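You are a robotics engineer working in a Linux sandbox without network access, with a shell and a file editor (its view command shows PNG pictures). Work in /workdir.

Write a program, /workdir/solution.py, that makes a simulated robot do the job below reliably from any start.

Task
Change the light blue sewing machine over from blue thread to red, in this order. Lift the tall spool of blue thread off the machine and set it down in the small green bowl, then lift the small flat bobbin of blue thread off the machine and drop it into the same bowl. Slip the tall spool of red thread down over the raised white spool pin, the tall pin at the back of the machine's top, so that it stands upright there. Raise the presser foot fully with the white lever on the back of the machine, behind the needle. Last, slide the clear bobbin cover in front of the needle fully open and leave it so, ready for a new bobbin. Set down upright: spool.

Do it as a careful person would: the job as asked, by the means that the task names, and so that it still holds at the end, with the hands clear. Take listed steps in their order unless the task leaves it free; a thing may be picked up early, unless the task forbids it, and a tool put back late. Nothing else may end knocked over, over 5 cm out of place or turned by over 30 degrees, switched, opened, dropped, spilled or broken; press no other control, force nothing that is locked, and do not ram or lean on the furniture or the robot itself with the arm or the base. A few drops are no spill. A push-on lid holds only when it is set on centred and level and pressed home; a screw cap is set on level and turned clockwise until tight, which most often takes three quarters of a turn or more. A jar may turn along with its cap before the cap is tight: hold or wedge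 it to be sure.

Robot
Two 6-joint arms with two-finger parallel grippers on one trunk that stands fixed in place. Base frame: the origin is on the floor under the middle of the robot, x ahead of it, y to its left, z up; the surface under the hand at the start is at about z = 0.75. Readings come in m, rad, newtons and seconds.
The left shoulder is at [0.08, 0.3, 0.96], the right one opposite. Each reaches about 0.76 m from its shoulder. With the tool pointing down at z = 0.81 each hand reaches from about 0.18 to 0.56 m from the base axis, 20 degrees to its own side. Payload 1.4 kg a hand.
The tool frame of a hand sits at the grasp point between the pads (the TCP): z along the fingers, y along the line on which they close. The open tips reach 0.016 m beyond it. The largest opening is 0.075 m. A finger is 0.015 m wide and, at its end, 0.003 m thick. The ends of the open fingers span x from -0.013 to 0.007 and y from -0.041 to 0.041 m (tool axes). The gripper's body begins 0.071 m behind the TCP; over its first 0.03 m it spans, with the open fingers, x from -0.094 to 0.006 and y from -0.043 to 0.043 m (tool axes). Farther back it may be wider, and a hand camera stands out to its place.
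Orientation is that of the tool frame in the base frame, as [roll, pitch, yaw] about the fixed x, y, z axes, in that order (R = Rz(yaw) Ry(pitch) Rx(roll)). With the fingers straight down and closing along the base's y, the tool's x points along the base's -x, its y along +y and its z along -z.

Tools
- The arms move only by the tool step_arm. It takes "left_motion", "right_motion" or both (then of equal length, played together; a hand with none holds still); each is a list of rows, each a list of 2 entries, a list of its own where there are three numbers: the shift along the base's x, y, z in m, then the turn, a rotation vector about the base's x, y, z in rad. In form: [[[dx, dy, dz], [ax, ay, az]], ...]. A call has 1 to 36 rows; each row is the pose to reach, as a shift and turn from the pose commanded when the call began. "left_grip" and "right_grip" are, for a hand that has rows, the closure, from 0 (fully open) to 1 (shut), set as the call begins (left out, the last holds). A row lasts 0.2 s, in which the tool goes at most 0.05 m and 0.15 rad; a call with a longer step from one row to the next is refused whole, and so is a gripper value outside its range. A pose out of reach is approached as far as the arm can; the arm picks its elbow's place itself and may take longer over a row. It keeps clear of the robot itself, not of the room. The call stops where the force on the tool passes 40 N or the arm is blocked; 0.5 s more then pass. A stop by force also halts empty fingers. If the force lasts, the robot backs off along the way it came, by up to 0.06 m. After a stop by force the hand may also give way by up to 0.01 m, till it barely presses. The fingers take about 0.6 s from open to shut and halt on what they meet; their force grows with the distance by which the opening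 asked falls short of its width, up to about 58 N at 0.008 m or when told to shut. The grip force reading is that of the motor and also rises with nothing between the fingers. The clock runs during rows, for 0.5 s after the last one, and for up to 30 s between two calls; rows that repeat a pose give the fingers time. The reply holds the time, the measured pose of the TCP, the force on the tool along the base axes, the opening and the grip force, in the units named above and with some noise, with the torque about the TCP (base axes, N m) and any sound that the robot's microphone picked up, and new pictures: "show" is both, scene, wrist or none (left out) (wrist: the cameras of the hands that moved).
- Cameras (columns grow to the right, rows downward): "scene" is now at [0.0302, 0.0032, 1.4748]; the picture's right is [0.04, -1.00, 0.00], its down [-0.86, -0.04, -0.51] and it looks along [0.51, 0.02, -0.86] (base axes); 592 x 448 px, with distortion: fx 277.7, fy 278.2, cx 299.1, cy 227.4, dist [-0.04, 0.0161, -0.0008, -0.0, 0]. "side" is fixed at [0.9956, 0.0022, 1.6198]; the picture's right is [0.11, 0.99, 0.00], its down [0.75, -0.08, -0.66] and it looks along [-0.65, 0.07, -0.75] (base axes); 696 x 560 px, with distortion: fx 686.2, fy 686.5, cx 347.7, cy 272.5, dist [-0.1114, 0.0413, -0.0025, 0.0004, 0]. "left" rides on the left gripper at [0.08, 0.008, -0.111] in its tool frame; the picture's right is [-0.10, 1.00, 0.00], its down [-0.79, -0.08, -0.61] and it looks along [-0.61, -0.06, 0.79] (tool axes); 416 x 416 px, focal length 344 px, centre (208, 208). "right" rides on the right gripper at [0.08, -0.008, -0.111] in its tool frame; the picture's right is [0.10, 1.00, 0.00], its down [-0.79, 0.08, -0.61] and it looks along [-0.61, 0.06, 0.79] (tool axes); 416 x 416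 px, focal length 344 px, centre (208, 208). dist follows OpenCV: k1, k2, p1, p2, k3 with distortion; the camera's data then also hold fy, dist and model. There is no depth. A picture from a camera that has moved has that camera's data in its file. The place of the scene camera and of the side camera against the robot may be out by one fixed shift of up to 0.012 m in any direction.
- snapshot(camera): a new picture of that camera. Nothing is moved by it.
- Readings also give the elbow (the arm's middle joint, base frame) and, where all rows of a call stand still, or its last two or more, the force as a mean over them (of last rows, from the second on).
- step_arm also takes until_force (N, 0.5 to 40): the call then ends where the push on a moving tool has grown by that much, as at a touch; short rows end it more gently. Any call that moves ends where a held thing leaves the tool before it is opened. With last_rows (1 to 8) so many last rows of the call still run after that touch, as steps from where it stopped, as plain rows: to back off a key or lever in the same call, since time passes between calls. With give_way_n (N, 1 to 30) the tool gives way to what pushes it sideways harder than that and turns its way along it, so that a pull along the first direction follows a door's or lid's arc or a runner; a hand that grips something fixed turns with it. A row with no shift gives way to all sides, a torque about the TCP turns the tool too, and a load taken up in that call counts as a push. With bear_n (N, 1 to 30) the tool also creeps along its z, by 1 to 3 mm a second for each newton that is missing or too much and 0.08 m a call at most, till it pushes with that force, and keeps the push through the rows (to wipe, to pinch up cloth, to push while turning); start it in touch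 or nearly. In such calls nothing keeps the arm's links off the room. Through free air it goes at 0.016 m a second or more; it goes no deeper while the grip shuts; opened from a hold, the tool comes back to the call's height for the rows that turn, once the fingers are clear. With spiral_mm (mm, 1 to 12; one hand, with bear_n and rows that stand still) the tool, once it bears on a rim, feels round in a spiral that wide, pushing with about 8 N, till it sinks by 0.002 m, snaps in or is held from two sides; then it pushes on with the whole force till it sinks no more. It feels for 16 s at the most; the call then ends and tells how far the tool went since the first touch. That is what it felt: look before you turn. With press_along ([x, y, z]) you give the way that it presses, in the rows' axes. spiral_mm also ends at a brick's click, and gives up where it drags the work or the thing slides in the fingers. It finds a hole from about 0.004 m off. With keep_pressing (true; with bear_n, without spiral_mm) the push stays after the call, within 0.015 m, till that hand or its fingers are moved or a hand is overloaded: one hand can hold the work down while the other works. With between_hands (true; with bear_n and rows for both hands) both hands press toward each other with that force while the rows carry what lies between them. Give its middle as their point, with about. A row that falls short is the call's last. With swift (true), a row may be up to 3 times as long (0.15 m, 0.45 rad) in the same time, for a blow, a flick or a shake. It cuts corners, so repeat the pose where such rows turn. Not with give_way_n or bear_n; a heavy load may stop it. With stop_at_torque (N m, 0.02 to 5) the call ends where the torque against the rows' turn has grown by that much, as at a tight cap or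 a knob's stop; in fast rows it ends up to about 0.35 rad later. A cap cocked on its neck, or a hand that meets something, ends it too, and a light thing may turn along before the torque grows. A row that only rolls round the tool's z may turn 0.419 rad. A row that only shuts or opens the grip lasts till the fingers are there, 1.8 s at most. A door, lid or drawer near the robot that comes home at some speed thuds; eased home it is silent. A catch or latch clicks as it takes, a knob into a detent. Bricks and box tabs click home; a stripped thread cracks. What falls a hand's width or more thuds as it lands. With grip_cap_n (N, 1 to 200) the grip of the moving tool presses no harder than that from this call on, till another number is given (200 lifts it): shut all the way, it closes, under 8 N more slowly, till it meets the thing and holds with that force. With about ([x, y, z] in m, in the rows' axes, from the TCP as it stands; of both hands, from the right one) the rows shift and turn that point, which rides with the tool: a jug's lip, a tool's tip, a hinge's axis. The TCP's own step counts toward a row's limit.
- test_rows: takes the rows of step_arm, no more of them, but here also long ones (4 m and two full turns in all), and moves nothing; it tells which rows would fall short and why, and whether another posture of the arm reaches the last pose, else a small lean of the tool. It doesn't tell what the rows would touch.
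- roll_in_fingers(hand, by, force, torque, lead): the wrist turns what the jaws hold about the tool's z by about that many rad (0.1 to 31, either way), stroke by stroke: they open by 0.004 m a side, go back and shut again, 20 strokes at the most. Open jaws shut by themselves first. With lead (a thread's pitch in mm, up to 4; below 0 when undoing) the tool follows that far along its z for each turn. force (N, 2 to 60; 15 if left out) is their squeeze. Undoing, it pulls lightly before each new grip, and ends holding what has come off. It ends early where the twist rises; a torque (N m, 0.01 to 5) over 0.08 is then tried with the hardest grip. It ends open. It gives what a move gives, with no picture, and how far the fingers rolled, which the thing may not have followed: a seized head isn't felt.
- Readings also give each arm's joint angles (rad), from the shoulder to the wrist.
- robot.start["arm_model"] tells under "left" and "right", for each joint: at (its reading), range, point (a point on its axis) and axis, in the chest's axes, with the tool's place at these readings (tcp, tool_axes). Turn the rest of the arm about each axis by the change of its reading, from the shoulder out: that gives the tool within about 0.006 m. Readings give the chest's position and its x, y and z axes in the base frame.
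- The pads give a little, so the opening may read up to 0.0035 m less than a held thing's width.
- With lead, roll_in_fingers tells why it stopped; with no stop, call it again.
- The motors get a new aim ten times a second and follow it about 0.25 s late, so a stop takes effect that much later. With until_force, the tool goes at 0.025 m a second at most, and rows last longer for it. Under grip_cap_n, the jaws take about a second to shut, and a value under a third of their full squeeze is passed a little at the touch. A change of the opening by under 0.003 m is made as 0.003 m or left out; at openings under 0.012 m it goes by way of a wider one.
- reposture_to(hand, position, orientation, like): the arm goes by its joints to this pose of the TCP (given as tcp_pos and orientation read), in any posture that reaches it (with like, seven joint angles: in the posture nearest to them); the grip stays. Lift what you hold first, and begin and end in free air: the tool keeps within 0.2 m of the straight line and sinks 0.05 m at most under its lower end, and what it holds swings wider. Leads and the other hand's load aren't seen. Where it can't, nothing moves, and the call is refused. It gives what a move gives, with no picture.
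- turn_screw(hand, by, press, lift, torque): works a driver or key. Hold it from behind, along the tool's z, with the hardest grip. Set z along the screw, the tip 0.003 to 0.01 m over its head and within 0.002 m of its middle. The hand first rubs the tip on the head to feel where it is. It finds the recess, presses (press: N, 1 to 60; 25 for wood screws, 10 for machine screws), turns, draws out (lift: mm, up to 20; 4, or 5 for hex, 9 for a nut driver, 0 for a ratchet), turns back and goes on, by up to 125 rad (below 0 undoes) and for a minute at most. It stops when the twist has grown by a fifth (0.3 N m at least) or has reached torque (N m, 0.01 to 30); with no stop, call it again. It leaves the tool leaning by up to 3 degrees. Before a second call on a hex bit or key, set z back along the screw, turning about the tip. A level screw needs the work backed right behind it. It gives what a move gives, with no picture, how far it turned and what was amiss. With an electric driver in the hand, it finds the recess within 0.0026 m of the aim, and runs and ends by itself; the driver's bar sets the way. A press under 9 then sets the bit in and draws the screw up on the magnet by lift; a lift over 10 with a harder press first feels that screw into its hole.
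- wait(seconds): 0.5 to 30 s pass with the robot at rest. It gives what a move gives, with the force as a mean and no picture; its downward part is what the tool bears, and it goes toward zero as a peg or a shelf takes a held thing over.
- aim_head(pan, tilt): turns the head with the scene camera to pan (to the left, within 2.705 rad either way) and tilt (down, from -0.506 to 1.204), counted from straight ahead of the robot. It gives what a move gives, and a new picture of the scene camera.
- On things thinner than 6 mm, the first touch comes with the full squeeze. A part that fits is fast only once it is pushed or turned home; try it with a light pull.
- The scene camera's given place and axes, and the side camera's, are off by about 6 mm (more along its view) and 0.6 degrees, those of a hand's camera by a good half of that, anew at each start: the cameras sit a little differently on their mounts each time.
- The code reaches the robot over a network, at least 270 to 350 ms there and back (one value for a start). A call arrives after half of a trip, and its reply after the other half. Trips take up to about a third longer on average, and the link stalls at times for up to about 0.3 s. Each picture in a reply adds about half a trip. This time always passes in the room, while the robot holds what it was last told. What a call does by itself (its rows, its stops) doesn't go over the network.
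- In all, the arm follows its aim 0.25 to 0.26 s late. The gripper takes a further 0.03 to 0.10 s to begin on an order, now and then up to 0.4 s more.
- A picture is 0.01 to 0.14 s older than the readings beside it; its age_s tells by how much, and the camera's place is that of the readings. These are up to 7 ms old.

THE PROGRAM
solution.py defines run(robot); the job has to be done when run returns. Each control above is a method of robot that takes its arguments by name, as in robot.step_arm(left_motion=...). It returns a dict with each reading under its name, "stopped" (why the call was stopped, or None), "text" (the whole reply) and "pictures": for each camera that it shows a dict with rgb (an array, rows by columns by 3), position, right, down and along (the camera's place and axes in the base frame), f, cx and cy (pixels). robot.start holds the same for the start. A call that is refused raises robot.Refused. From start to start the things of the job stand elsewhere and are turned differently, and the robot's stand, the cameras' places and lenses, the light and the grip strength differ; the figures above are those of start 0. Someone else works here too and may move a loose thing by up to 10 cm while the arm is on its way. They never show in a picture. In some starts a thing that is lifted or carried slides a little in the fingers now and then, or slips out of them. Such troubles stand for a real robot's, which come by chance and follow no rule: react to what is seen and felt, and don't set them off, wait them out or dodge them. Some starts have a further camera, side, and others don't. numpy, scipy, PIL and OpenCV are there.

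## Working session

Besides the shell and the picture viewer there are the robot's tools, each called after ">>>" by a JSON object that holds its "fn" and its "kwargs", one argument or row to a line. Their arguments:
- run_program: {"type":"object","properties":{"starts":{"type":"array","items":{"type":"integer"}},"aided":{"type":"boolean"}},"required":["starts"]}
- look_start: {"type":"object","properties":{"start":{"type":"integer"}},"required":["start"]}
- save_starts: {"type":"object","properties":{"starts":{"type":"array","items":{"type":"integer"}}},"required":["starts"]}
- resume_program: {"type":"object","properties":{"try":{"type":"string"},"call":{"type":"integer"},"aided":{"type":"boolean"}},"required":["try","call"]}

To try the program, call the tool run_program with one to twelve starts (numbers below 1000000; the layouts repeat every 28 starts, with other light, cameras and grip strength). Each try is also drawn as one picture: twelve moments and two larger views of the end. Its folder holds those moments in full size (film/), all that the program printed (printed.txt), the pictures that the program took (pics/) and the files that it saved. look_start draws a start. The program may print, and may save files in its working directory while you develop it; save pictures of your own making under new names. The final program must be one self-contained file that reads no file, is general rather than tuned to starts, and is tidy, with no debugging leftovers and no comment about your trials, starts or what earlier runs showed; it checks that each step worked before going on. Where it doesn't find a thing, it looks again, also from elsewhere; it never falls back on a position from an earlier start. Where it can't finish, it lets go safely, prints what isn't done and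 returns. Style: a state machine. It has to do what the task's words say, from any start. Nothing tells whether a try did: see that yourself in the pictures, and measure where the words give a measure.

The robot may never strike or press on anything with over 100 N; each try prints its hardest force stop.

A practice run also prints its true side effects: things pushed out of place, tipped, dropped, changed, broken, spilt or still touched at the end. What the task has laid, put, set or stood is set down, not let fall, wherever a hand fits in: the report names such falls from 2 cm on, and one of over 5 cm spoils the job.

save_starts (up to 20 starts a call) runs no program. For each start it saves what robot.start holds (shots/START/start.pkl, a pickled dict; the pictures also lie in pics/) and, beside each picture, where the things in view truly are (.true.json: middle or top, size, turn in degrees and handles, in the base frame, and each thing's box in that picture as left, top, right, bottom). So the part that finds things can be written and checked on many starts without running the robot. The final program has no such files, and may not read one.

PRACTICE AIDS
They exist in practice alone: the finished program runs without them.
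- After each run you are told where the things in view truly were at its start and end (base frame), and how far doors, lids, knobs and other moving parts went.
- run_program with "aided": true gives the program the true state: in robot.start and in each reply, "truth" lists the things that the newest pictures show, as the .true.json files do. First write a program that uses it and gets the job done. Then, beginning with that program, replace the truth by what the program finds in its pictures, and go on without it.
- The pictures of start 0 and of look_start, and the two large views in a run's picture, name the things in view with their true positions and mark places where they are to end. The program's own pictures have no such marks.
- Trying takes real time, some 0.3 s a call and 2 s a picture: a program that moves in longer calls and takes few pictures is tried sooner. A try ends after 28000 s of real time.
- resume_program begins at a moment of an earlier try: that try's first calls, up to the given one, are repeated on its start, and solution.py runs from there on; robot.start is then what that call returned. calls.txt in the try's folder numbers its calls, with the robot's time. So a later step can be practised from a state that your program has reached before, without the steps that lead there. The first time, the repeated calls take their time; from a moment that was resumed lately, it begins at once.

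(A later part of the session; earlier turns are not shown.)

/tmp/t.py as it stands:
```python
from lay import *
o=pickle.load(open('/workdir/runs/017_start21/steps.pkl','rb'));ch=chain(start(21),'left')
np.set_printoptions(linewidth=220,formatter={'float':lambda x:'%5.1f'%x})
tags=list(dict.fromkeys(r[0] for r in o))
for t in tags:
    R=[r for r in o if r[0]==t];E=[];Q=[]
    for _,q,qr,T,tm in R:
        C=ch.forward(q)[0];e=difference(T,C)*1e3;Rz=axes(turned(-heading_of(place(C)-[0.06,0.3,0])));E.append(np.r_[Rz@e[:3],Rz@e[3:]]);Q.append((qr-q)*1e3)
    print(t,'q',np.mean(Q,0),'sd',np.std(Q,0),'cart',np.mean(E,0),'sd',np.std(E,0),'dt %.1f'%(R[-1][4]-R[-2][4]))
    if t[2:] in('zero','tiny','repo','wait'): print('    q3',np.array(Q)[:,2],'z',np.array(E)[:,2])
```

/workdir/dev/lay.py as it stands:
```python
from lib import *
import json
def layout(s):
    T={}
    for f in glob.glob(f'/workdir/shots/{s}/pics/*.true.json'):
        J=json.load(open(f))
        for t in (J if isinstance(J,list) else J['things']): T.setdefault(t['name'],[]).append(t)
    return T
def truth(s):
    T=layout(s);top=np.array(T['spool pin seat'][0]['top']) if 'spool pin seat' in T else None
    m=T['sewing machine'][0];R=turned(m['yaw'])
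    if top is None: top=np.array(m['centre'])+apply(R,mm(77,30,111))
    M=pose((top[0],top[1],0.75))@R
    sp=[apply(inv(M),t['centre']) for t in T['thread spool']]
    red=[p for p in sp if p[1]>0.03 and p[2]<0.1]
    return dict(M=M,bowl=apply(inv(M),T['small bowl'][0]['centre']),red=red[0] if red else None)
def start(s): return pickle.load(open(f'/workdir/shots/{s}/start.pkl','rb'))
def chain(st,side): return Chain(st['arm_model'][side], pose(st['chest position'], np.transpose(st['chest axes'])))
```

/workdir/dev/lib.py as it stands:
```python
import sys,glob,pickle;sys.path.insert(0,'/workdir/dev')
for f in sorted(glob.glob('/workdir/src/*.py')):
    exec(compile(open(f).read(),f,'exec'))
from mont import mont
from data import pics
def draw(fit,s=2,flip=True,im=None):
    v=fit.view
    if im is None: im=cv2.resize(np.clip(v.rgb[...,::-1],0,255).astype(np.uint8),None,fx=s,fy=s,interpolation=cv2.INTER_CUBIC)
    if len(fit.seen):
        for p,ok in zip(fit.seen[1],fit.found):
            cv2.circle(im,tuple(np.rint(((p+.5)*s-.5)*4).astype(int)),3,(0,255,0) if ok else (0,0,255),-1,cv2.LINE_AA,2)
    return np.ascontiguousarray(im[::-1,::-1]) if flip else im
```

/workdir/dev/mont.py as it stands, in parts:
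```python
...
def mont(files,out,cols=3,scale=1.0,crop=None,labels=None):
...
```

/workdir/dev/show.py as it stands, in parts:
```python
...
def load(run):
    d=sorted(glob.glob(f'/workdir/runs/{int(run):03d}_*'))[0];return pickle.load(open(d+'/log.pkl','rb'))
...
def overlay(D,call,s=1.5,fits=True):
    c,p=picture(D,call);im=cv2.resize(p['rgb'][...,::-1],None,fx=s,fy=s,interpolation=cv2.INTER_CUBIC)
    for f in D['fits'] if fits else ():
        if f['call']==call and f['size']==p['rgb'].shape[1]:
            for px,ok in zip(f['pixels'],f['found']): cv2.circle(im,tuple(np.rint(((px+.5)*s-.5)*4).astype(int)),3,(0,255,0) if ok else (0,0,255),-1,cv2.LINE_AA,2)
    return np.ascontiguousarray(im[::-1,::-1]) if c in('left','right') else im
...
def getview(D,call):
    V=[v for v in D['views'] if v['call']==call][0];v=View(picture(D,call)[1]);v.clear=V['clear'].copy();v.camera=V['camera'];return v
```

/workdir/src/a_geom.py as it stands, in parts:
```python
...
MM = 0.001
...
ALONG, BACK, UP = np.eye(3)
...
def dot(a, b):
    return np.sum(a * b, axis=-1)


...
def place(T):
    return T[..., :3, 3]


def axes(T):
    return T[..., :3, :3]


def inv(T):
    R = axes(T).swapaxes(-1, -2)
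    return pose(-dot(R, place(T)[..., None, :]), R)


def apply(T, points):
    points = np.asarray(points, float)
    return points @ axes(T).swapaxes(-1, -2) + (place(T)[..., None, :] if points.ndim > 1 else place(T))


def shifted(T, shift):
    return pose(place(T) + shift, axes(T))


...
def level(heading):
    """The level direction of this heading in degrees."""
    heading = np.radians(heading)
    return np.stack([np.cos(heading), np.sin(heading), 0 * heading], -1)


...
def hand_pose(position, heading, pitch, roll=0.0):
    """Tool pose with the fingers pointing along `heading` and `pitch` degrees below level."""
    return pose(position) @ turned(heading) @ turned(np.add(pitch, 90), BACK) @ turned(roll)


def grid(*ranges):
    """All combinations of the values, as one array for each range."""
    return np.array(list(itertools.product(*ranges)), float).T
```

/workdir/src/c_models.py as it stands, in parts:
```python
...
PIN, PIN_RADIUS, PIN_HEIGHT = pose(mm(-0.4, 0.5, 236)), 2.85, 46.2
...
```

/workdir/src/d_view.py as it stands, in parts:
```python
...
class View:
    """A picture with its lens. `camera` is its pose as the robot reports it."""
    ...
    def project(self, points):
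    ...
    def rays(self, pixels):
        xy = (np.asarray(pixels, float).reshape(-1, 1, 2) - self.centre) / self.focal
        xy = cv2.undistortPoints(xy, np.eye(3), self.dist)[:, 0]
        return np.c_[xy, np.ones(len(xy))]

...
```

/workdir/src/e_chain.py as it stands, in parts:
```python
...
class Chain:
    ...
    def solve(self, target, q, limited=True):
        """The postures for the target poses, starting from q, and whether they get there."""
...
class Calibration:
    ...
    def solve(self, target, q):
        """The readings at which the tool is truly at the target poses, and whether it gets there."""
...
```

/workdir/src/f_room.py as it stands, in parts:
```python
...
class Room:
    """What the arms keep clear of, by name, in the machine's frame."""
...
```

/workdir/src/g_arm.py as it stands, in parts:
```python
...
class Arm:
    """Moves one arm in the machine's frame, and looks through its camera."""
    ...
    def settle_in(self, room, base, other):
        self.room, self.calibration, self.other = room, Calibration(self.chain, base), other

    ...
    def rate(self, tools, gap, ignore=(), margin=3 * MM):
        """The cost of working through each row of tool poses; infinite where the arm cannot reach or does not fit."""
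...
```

>>> {"fn": "run_program", "kwargs": {
  "starts": [21],
  "aided": true
}}

```text
start 21: the program ran to its end; ended at 445 s after 193 calls; force stops 0; side effects: none; picture: runs/017_start21/film.png
truly, at the start (base frame, m): thread spool middle [0.65, -0.083, 1.008], turned 0.0 degrees; small bowl middle [0.318, -0.114, 0.773], turned -45.0 degrees; wound bobbin middle [0.67, -0.106, 0.996], turned 0.0 degrees; thread spool middle [0.668, 0.019, 0.772], turned 143.0 degrees; spool pin seat top [0.65, -0.083, 0.986], turned 0.0 degrees; presser foot lever middle [0.501, -0.041, 0.885], turned to -0.0 degrees (shut 0.0, open 55.0); bobbin cover middle [0.503, -0.141, 0.816], slid to 0.0 (shut 0.0, open 0.034); wound bobbin middle [0.535, -0.28, 0.756], turned 0.0 degrees; stitch dial middle [0.574, -0.17, 0.947], turned to 40.0 degrees (shut 0.0, open 280.0); presser foot middle [0.5, -0.088, 0.843], slid to -0.0 (shut 0.0, open 0.008); sewing machine middle [0.573, -0.113, 0.875], turned 0.0 degrees; dotted cotton patch middle [0.602, -0.536, 0.751], its own corners [[0.539, -0.624, 0.751], [0.667, -0.618, 0.751], [0.662, -0.451, 0.751], [0.535, -0.458, 0.752]], 100% lying open; winder spindle middle [0.67, -0.106, 0.995], turned to -0.0 degrees (shut 0.0, open 360.0); power switch middle [0.713, -0.141, 0.853], slid to -0.0 (shut 0.0, open 0.01); thread spool middle [0.725, -0.39, 0.772], turned 0.0 degrees; pedal plug middle [0.718, -0.135, 0.809], turned 90.0 degrees
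truly, at the end (base frame, m): thread spool middle [0.65, -0.083, 1.008], turned 0.0 degrees; small bowl middle [0.318, -0.114, 0.773], turned -45.0 degrees; wound bobbin middle [0.67, -0.106, 0.996], turned 0.0 degrees; thread spool middle [0.668, 0.019, 0.772], turned 143.0 degrees; spool pin seat top [0.65, -0.083, 0.986], turned 0.0 degrees; presser foot lever middle [0.501, -0.041, 0.885], turned to -0.0 degrees (shut 0.0, open 55.0); bobbin cover middle [0.503, -0.141, 0.816], slid to 0.0 (shut 0.0, open 0.034); wound bobbin middle [0.535, -0.28, 0.756], turned 0.0 degrees; stitch dial middle [0.574, -0.17, 0.947], turned to 40.0 degrees (shut 0.0, open 280.0); presser foot middle [0.5, -0.088, 0.843], slid to -0.0 (shut 0.0, open 0.008); sewing machine middle [0.573, -0.113, 0.875], turned 0.0 degrees; dotted cotton patch middle [0.602, -0.536, 0.751], its own corners [[0.539, -0.624, 0.751], [0.667, -0.618, 0.751], [0.662, -0.451, 0.751], [0.535, -0.458, 0.752]], 100% lying open; winder spindle middle [0.67, -0.106, 0.995], turned to -0.0 degrees (shut 0.0, open 360.0); power switch middle [0.713, -0.141, 0.853], slid to -0.0 (shut 0.0, open 0.01); thread spool middle [0.725, -0.39, 0.772], turned 0.0 degrees; pedal plug middle [0.718, -0.135, 0.809], turned 90.0 degrees
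truly, parts that move: presser foot lever turns from 0 (shut) to 55 (open) degrees: -0 at the start, -0 to -0 on the way, -0 at the end; bobbin cover slides from 0 (shut) to 34 (open) mm: 0 at the start, 0 to 0 on the way, 0 at the end; stitch dial turns from 0 (shut) to 280 (open) degrees: 40 at the start, 40 to 40 on the way, 40 at the end; presser foot slides from 0 (shut) to 8 (open) mm: -0 at the start, -0 to -0 on the way, -0 at the end; winder spindle turns from 0 (shut) to 360 (open) degrees: -0 at the start, -0 to -0 on the way, -0 at the end; power switch slides from 0 (shut) to 10 (open) mm: -0 at the start, -0 to -0 on the way, -0 at the end
[   0.2  660.  1173.2  -53.  1570.9    0.1]
[   0.2  724.9 1243.4  300.6 1570.8    0.2]
[   0.3 -129.8 2308.9  177.  1570.9    0.2]
```

```bash
cd /workdir/dev && sed -i 's/016_start38/017_start21/;s/start(38)/start(21)/' /tmp/t.py && python < /tmp/t.py
```

```text
0 none q [ -1.9   2.0  -2.9   4.4  -1.1  -0.4] sd [  2.2   4.7   3.2   5.2   4.6   2.4] cart [  0.0   1.0  -0.9  -0.2   3.1   1.0] sd [  0.8   1.6   3.3   2.2   7.8   5.3] dt 16.4
0 d100 q [ -0.6   4.3  -0.6   2.4   1.3   2.1] sd [  1.2   3.2   5.3   4.2   2.1   1.0] cart [  0.3   0.3  -2.8  -1.3   5.6   1.7] sd [  0.6   0.5   1.3   1.1   2.4   2.0] dt 16.2
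0 d80 q [ -0.6   3.1  -1.0   2.8   0.4  -0.3] sd [  1.0   2.2   3.7   2.6   1.6   1.0] cart [  0.0   0.3  -2.5   0.3   6.0   1.2] sd [  0.4   0.3   1.2   1.3   2.4   1.6] dt 16.1
0 d60 q [ -0.9   3.4   0.5   1.1  -1.6  -0.2] sd [  0.5   3.7   4.7   3.4   1.0   1.7] cart [  0.2   0.3  -2.7  -0.4   5.5  -0.8] sd [  0.6   0.4   2.0   1.3   2.4   1.0] dt 16.0
1 none q [ -2.7   3.1  -4.3   6.3   0.5  -0.0] sd [  1.8   3.7   3.5   6.5   2.7   2.4] cart [ -0.4   1.6  -1.1   0.5   5.2   2.9] sd [  1.3   1.3   2.8   2.3   8.6   3.9] dt 16.1
1 d100 q [ -1.1   3.0   2.4   1.2  -0.2  -0.6] sd [  0.5   3.6   4.1   2.6   2.2   1.6] cart [ -0.9   0.6  -2.9   0.2   6.4   0.3] sd [  1.1   0.5   1.0   1.1   2.3   2.5] dt 16.1
1 d80 q [ -0.8   3.6  -0.3   4.5   1.0  -0.2] sd [  1.7   1.4   1.8   2.3   2.1   1.0] cart [ -1.0   0.7  -3.2   0.4   9.0   2.1] sd [  0.5   0.8   1.0   0.8   2.1   2.3] dt 16.1
1 d60 q [ -1.4   2.3   0.8   3.4   0.2  -0.5] sd [  1.6   2.7   2.9   2.5   1.4   1.1] cart [ -0.8   0.8  -2.0   0.4   6.2   1.0] sd [  0.6   0.8   1.1   1.3   2.5   1.5] dt 16.1
2 none q [ -2.9   3.1  -0.5   3.1  -1.0  -1.6] sd [  2.7   4.0   5.6   4.5   2.2   3.4] cart [ -0.7   0.9  -1.4   0.2   5.8   1.3] sd [  1.2   1.2   2.0   2.4   4.2   4.8] dt 16.1
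2 d100 q [ -1.9   1.3   0.4   2.2   1.3  -1.1] sd [  1.7   1.9   2.3   1.6   2.7   1.6] cart [ -0.7   0.9  -0.8   1.5   3.8   2.1] sd [  0.4   0.3   0.5   1.3   1.9   1.9] dt 16.0
2 d80 q [ -3.0   1.3   0.5   3.5  -0.9  -0.2] sd [  0.9   1.7   2.0   1.8   1.5   1.4] cart [ -1.0   0.7  -1.2  -1.1   5.2   2.0] sd [  0.5   0.2   0.5   1.4   1.5   1.4] dt 16.0
2 d60 q [ -4.0   0.3   0.2   3.5  -2.5  -1.3] sd [  1.6   1.9   2.1   2.9   1.6   1.6] cart [ -0.8   1.0  -0.7  -0.8   3.9   1.7] sd [  0.6   0.5   0.7   1.4   2.1   1.5] dt 16.1
```

```bash
cd /workdir/dev
cat > /tmp/t.py <<'E'
from lay import *
ims=[]
for s in (0,4,20,9):
    st=start(s);ims.append(cv2.resize(st['pictures']['scene']['rgb'][...,::-1],None,fx=1.4,fy=1.4,interpolation=cv2.INTER_CUBIC))
mont(ims,'/tmp/m.png',2,1,labels=[0,4,20,9])
E
python < /tmp/t.py; cat mont.py
```

```text
import sys,cv2,numpy as np
def mont(files,out,cols=3,scale=1.0,crop=None,labels=None):
    ims=[]
    for i,f in enumerate(files):
        im=cv2.imread(f) if isinstance(f,str) else f.copy()
        if crop: im=im[crop[1]:crop[3],crop[0]:crop[2]]
        im=cv2.resize(im,None,fx=scale,fy=scale,interpolation=cv2.INTER_CUBIC if scale>1 else cv2.INTER_AREA)
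        l=labels[i] if labels else (f[-28:] if isinstance(f,str) else '')
        cv2.putText(im,str(l),(3,14),0,0.45,(0,255,255),1)
        ims.append(im)
    h=max(i.shape[0] for i in ims);w=max(i.shape[1] for i in ims)
    rows=(len(ims)+cols-1)//cols
    M=np.zeros((rows*h,cols*w,3),np.uint8)
    for k,im in enumerate(ims):
        M[k//cols*h:k//cols*h+im.shape[0],k%cols*w:k%cols*w+im.shape[1]]=im
    cv2.imwrite(out,M)
if __name__=='__main__':
    mont(sys.argv[4:],sys.argv[1],int(sys.argv[2]),float(sys.argv[3]))
```

View /tmp/m.png

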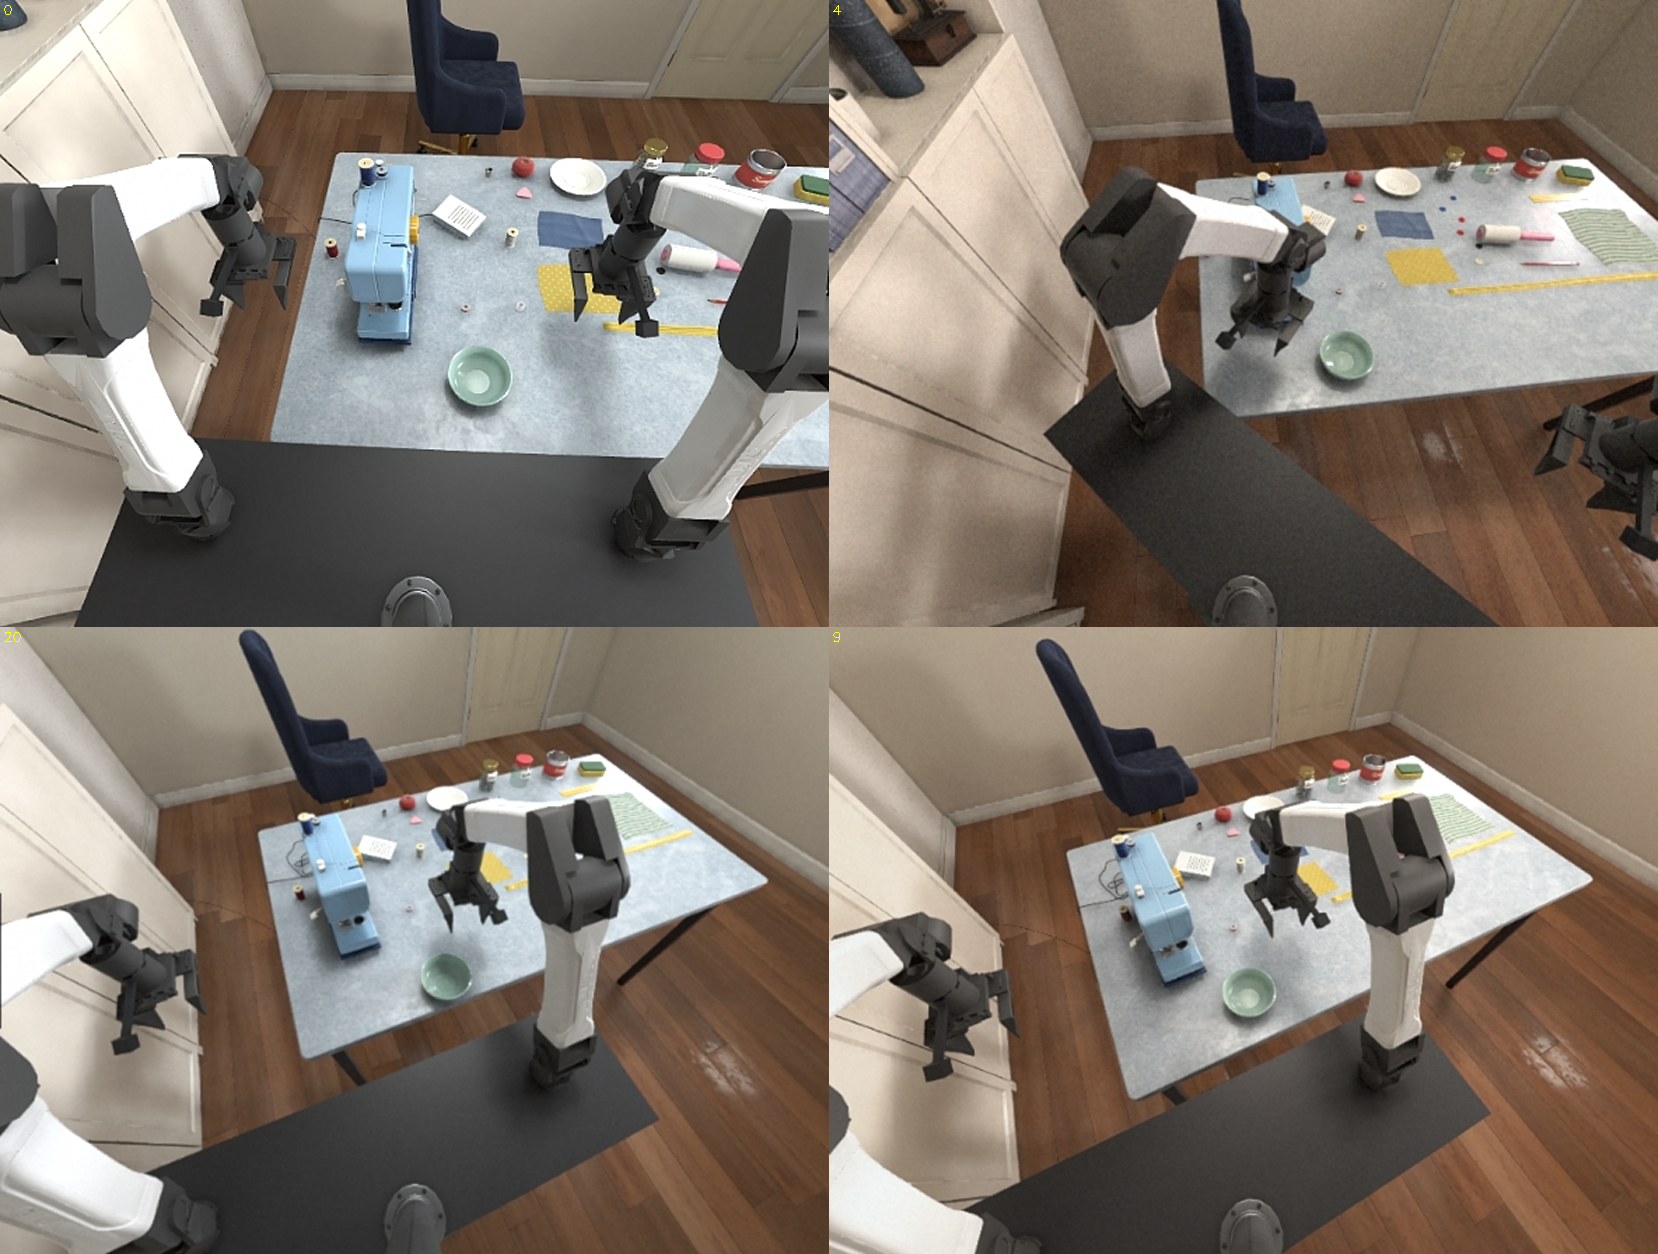

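```bash
cd /workdir/dev && cat > /tmp/t.py <<'E'
from lay import *
import time
np.set_printoptions(linewidth=200,suppress=True,precision=1)
for s in range(28):
    st=start(s);t=truth(s);M=t['M']
    if s in(0,4,20) or abs(st['left_tcp_pos'][2]-.885)>.01 or abs(st['right_tcp_pos'][2]-.885)>.01: print(s,st['left_tcp_pos'],st['right_tcp_pos'],apply(inv(M),st['left_tcp_pos'])*1e3,st['head pan, tilt'],st['left_joint angles'])
for s,px in((0,[(270,78),(215,360)]),(20,[(158,815-627),(200,1130-627)])):
    v=View(start(s)['pictures']['scene']);r=v.rays(np.array(px)/1.4)@axes(v.camera).T;e=place(v.camera)
    print(s,apply(inv(truth(s)['M']),e+r*(-e[2]/r[:,2:]))*1e3)
st=start(38);M=truth(38)['M']
class R: start=st
L=Arm(R,'left');Rr=Arm(R,'right');room=Room(inv(M));L.settle_in(room,inv(M),Rr);Rr.settle_in(room,inv(M),L)
h,p,d=grid(range(-90,31,10),range(0,61,4),(0,4,8,11))
G=hand_pose(place(PIN)+33*MM*UP-d[:,None]*MM*level(h),h,p)
keys=np.stack([shifted(G,-45*MM*G[:,:3,2]),G,shifted(G,58*MM*UP)],1)
t0=time.time();q,ok=L.calibration.solve(keys,L.chain.rest);print(time.time()-t0,ok.all(1).sum(),len(G));t0=time.time();c=L.rate(keys,.044,('pin',));print(time.time()-t0,np.isfinite(c).sum())
E
python < /tmp/t.py
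```

```text
0 [0.3975, 0.2994, 0.8858] [0.3962, -0.3024, 0.8845] [-202.5  182.4  135.8] [0.042, 1.038] [0.003, 0.464, 0.0, 1.627, 1.047, 1.576, -0.005]
4 [0.2983, 0.2439, 0.8843] [0.3967, -0.3001, 0.8843] [-316.6   45.   134.3] [0.672, 0.983] [0.192, 0.134, 0.0, 2.073, 0.935, 1.564, 0.192]
20 [0.3978, 0.3024, 0.8861] [0.3976, -0.3005, 0.8841] [-302.2  335.4  136.1] [-0.382, 0.988] [-0.005, 0.463, 0.0, 1.627, 1.045, 1.576, -0.003]
0 [[2216.8 1052.7 -750. ]
 [  57.3  761.8 -750. ]]
20 [[2044.4 1021.4 -750. ]
 [-266.2  781.6 -750. ]]
0.5890440940856934 169 832
0.7537775039672852 115
```

```bash
cd /workdir/dev && cat > /tmp/t.py <<'E'
from show import *
D=load(12);calls=[i for i,e in enumerate(D['log']) if i and e['o'].get('pictures')];print(calls)
ims=[overlay(D,c,1,False) for c in calls[1:11]]
D=load(11);calls=[i for i,e in enumerate(D['log']) if i and e['o'].get('pictures')]
ims+=[overlay(D,c,1,False) for c in calls[-4:-2]]
mont(ims,'/tmp/m.png',4,1)
E
python < /tmp/t.py
```

```text
[3, 5, 7, 9, 11, 13, 15, 17, 19, 21, 23, 34, 36, 37, 42, 43, 45, 46, 48, 49, 52, 53, 59, 60, 62, 63, 65, 66, 69, 70, 76, 77, 83, 84, 89, 90, 96, 97, 99, 100, 103, 104, 110, 111, 116, 117, 122, 123, 130, 131, 133, 134, 137, 138, 144, 145, 150, 151, 156, 157, 163, 164, 166, 167]
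```

View /tmp/m.png

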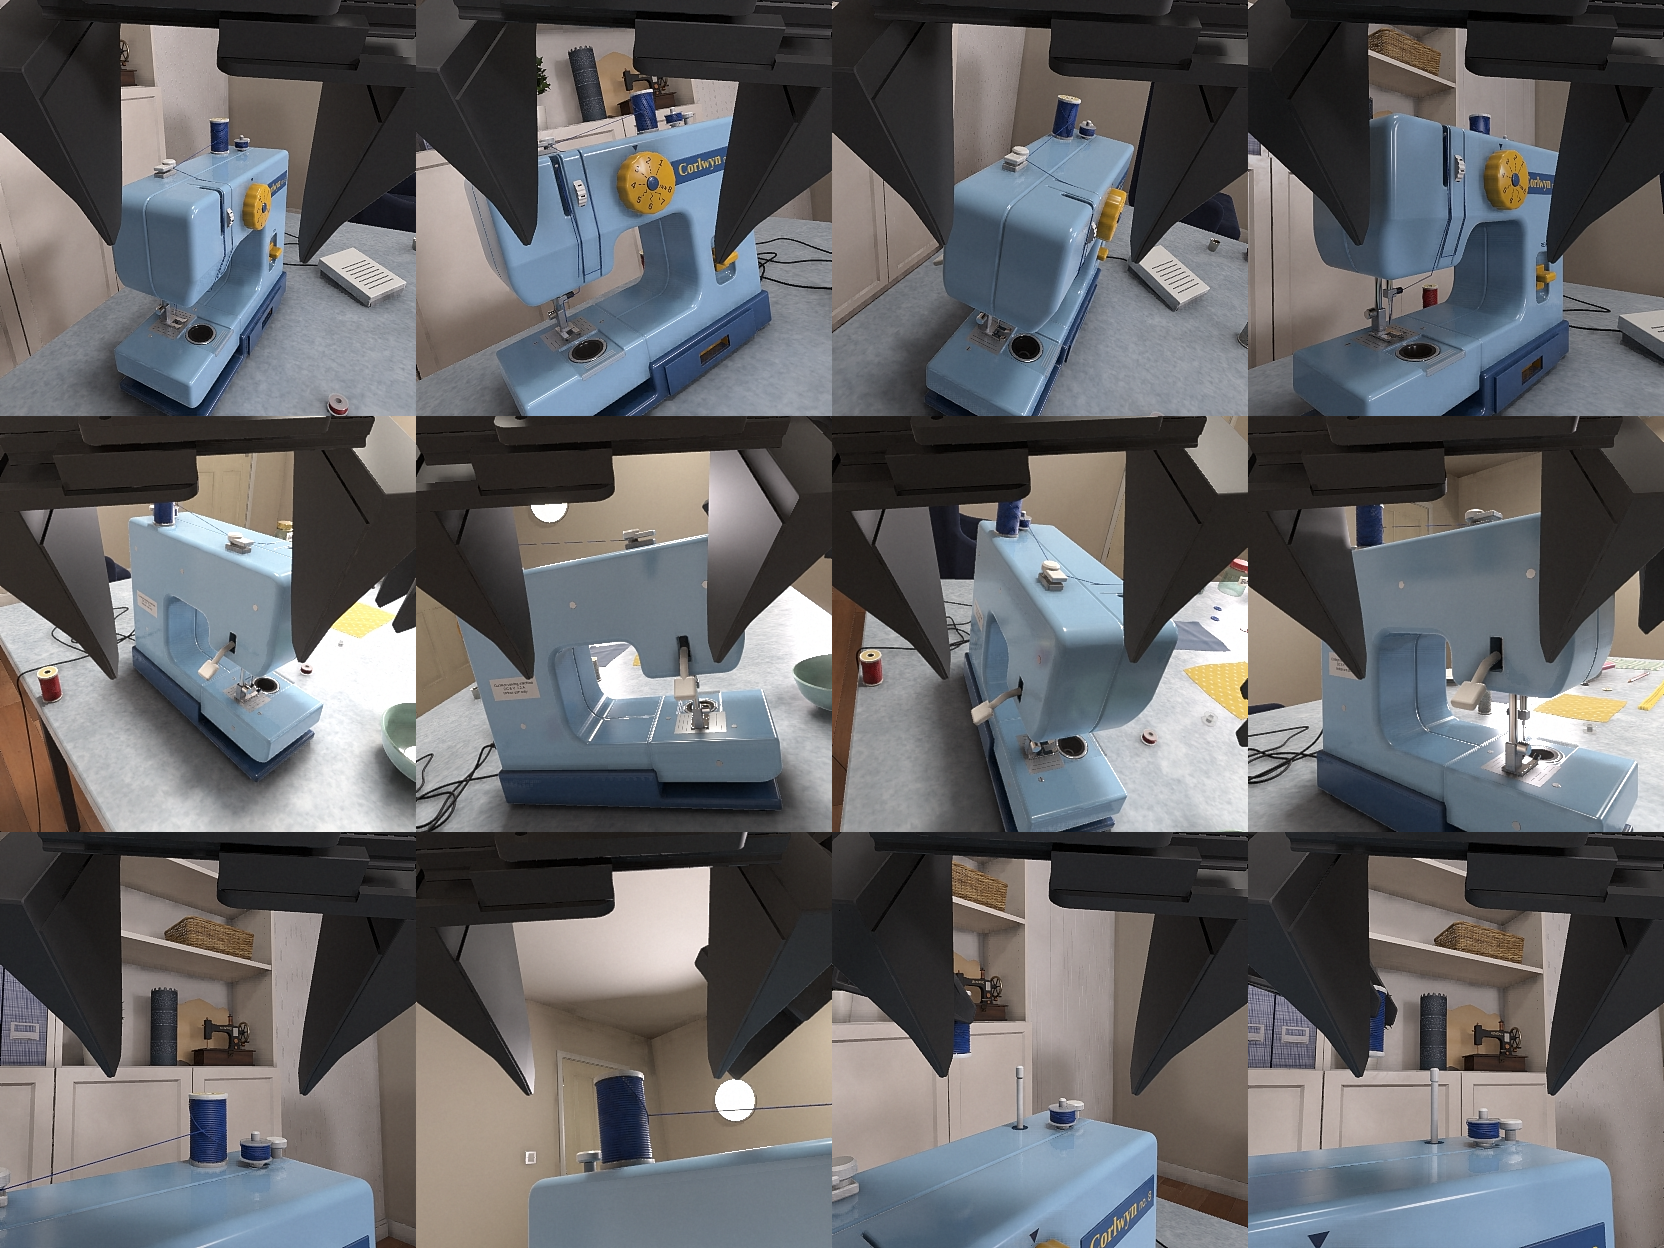

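```bash
cd /workdir/dev && cat >> show.py <<'E'
def ortho(D,call,origin,ex,ey,w,h,s=6,grid_=10):
    "picture rectified onto a plane (mm); origin is the lower left corner"
    v=getview(D,call);a,b=np.meshgrid(np.arange(w*s)/s,h-np.arange(h*s)/s)
    P=(np.array(origin)+a[...,None]*np.array(ex)+b[...,None]*np.array(ey))*MM
    u=v.project(apply(inv(v.camera),P.reshape(-1,3))).reshape(h*s,w*s,2).astype(np.float32)
    im=cv2.remap(v.rgb[...,::-1].astype(np.uint8),u,None,cv2.INTER_CUBIC)
    for k in range(0,w,grid_):
        for l in range(0,h,grid_): cv2.circle(im,(k*s,(h-l)*s),1,(0,0,255),-1)
        cv2.putText(im,str(int(np.dot(origin,ex)+k)),(k*s,h*s-3),0,.35,(0,255,255))
    for l in range(0,h,grid_): cv2.putText(im,str(int(np.dot(origin,ey)+l)),(0,(h-l)*s),0,.35,(0,255,255))
    return im
E
cat > /tmp/t.py <<'E'
from show import *
D=load(12);ims=[]
for c in (13,17,19): ims.append(ortho(D,c,(-149,0,110),(0,1,0),(0,0,1),70,60,7))
for c in (5,7,9): ims.append(ortho(D,c,(-180,-90,67),(1,0,0),(0,1,0),70,60,7))
ims.append(ortho(D,15,(-180,52,110),(1,0,0),(0,0,1),70,60,7))
for c in (7,11): ims.append(ortho(D,c,(-180,-79,30),(1,0,0),(0,0,1),70,60,7))
mont(ims,'/tmp/m.png',3,1)
for v in D['views'][:9]: print(v['call'],np.round(place(v['camera'])*1e3))
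E
python < /tmp/t.py; python - <<'E'
import json,glob
for f in glob.glob('/workdir/shots/21/pics/*scene.true.json'):
    J=json.load(open(f))
    for t in (J if isinstance(J,list) else J['things']):
        if t['name'] in('bobbin cover','presser foot lever','small bowl'):print(t)
E
```

```text
5 [-408. -218.  333.]
7 [-240. -313.  239.]
9 [-377. -111.  346.]
11 [-327. -245.  180.]
13 [-352.  233.  330.]
15 [-183.  285.  236.]
17 [-350.  109.  342.]
19 [-263.  206.  175.]
21 [-131. -187.  296.]
{'name': 'small bowl', 'centre': [0.318, -0.114, 0.773], 'size': [0.12, 0.117, 0.046], 'yaw': -45.0, 'tilt': 0, 'foot_top_z': [0.75, 0.796], 'box': [305, 264, 353, 309]}
{'name': 'presser foot lever', 'centre': [0.501, -0.041, 0.885], 'handles': [[0.501, -0.035, 0.88]], 'moves': 'turns', 'axis': [1.0, 0.0, 0.0], 'pivot': [0.501, -0.067, 0.9], 'now': -0.0, 'shut_open': [0.0, 55.0], 'box': [286, 203, 301, 213]}
{'name': 'bobbin cover', 'centre': [0.503, -0.141, 0.816], 'handles': [[0.503, -0.157, 0.817]], 'moves': 'slides', 'axis': [0.0, -1.0, 0.0], 'now': 0.0, 'shut_open': [0.0, 0.034]}
```

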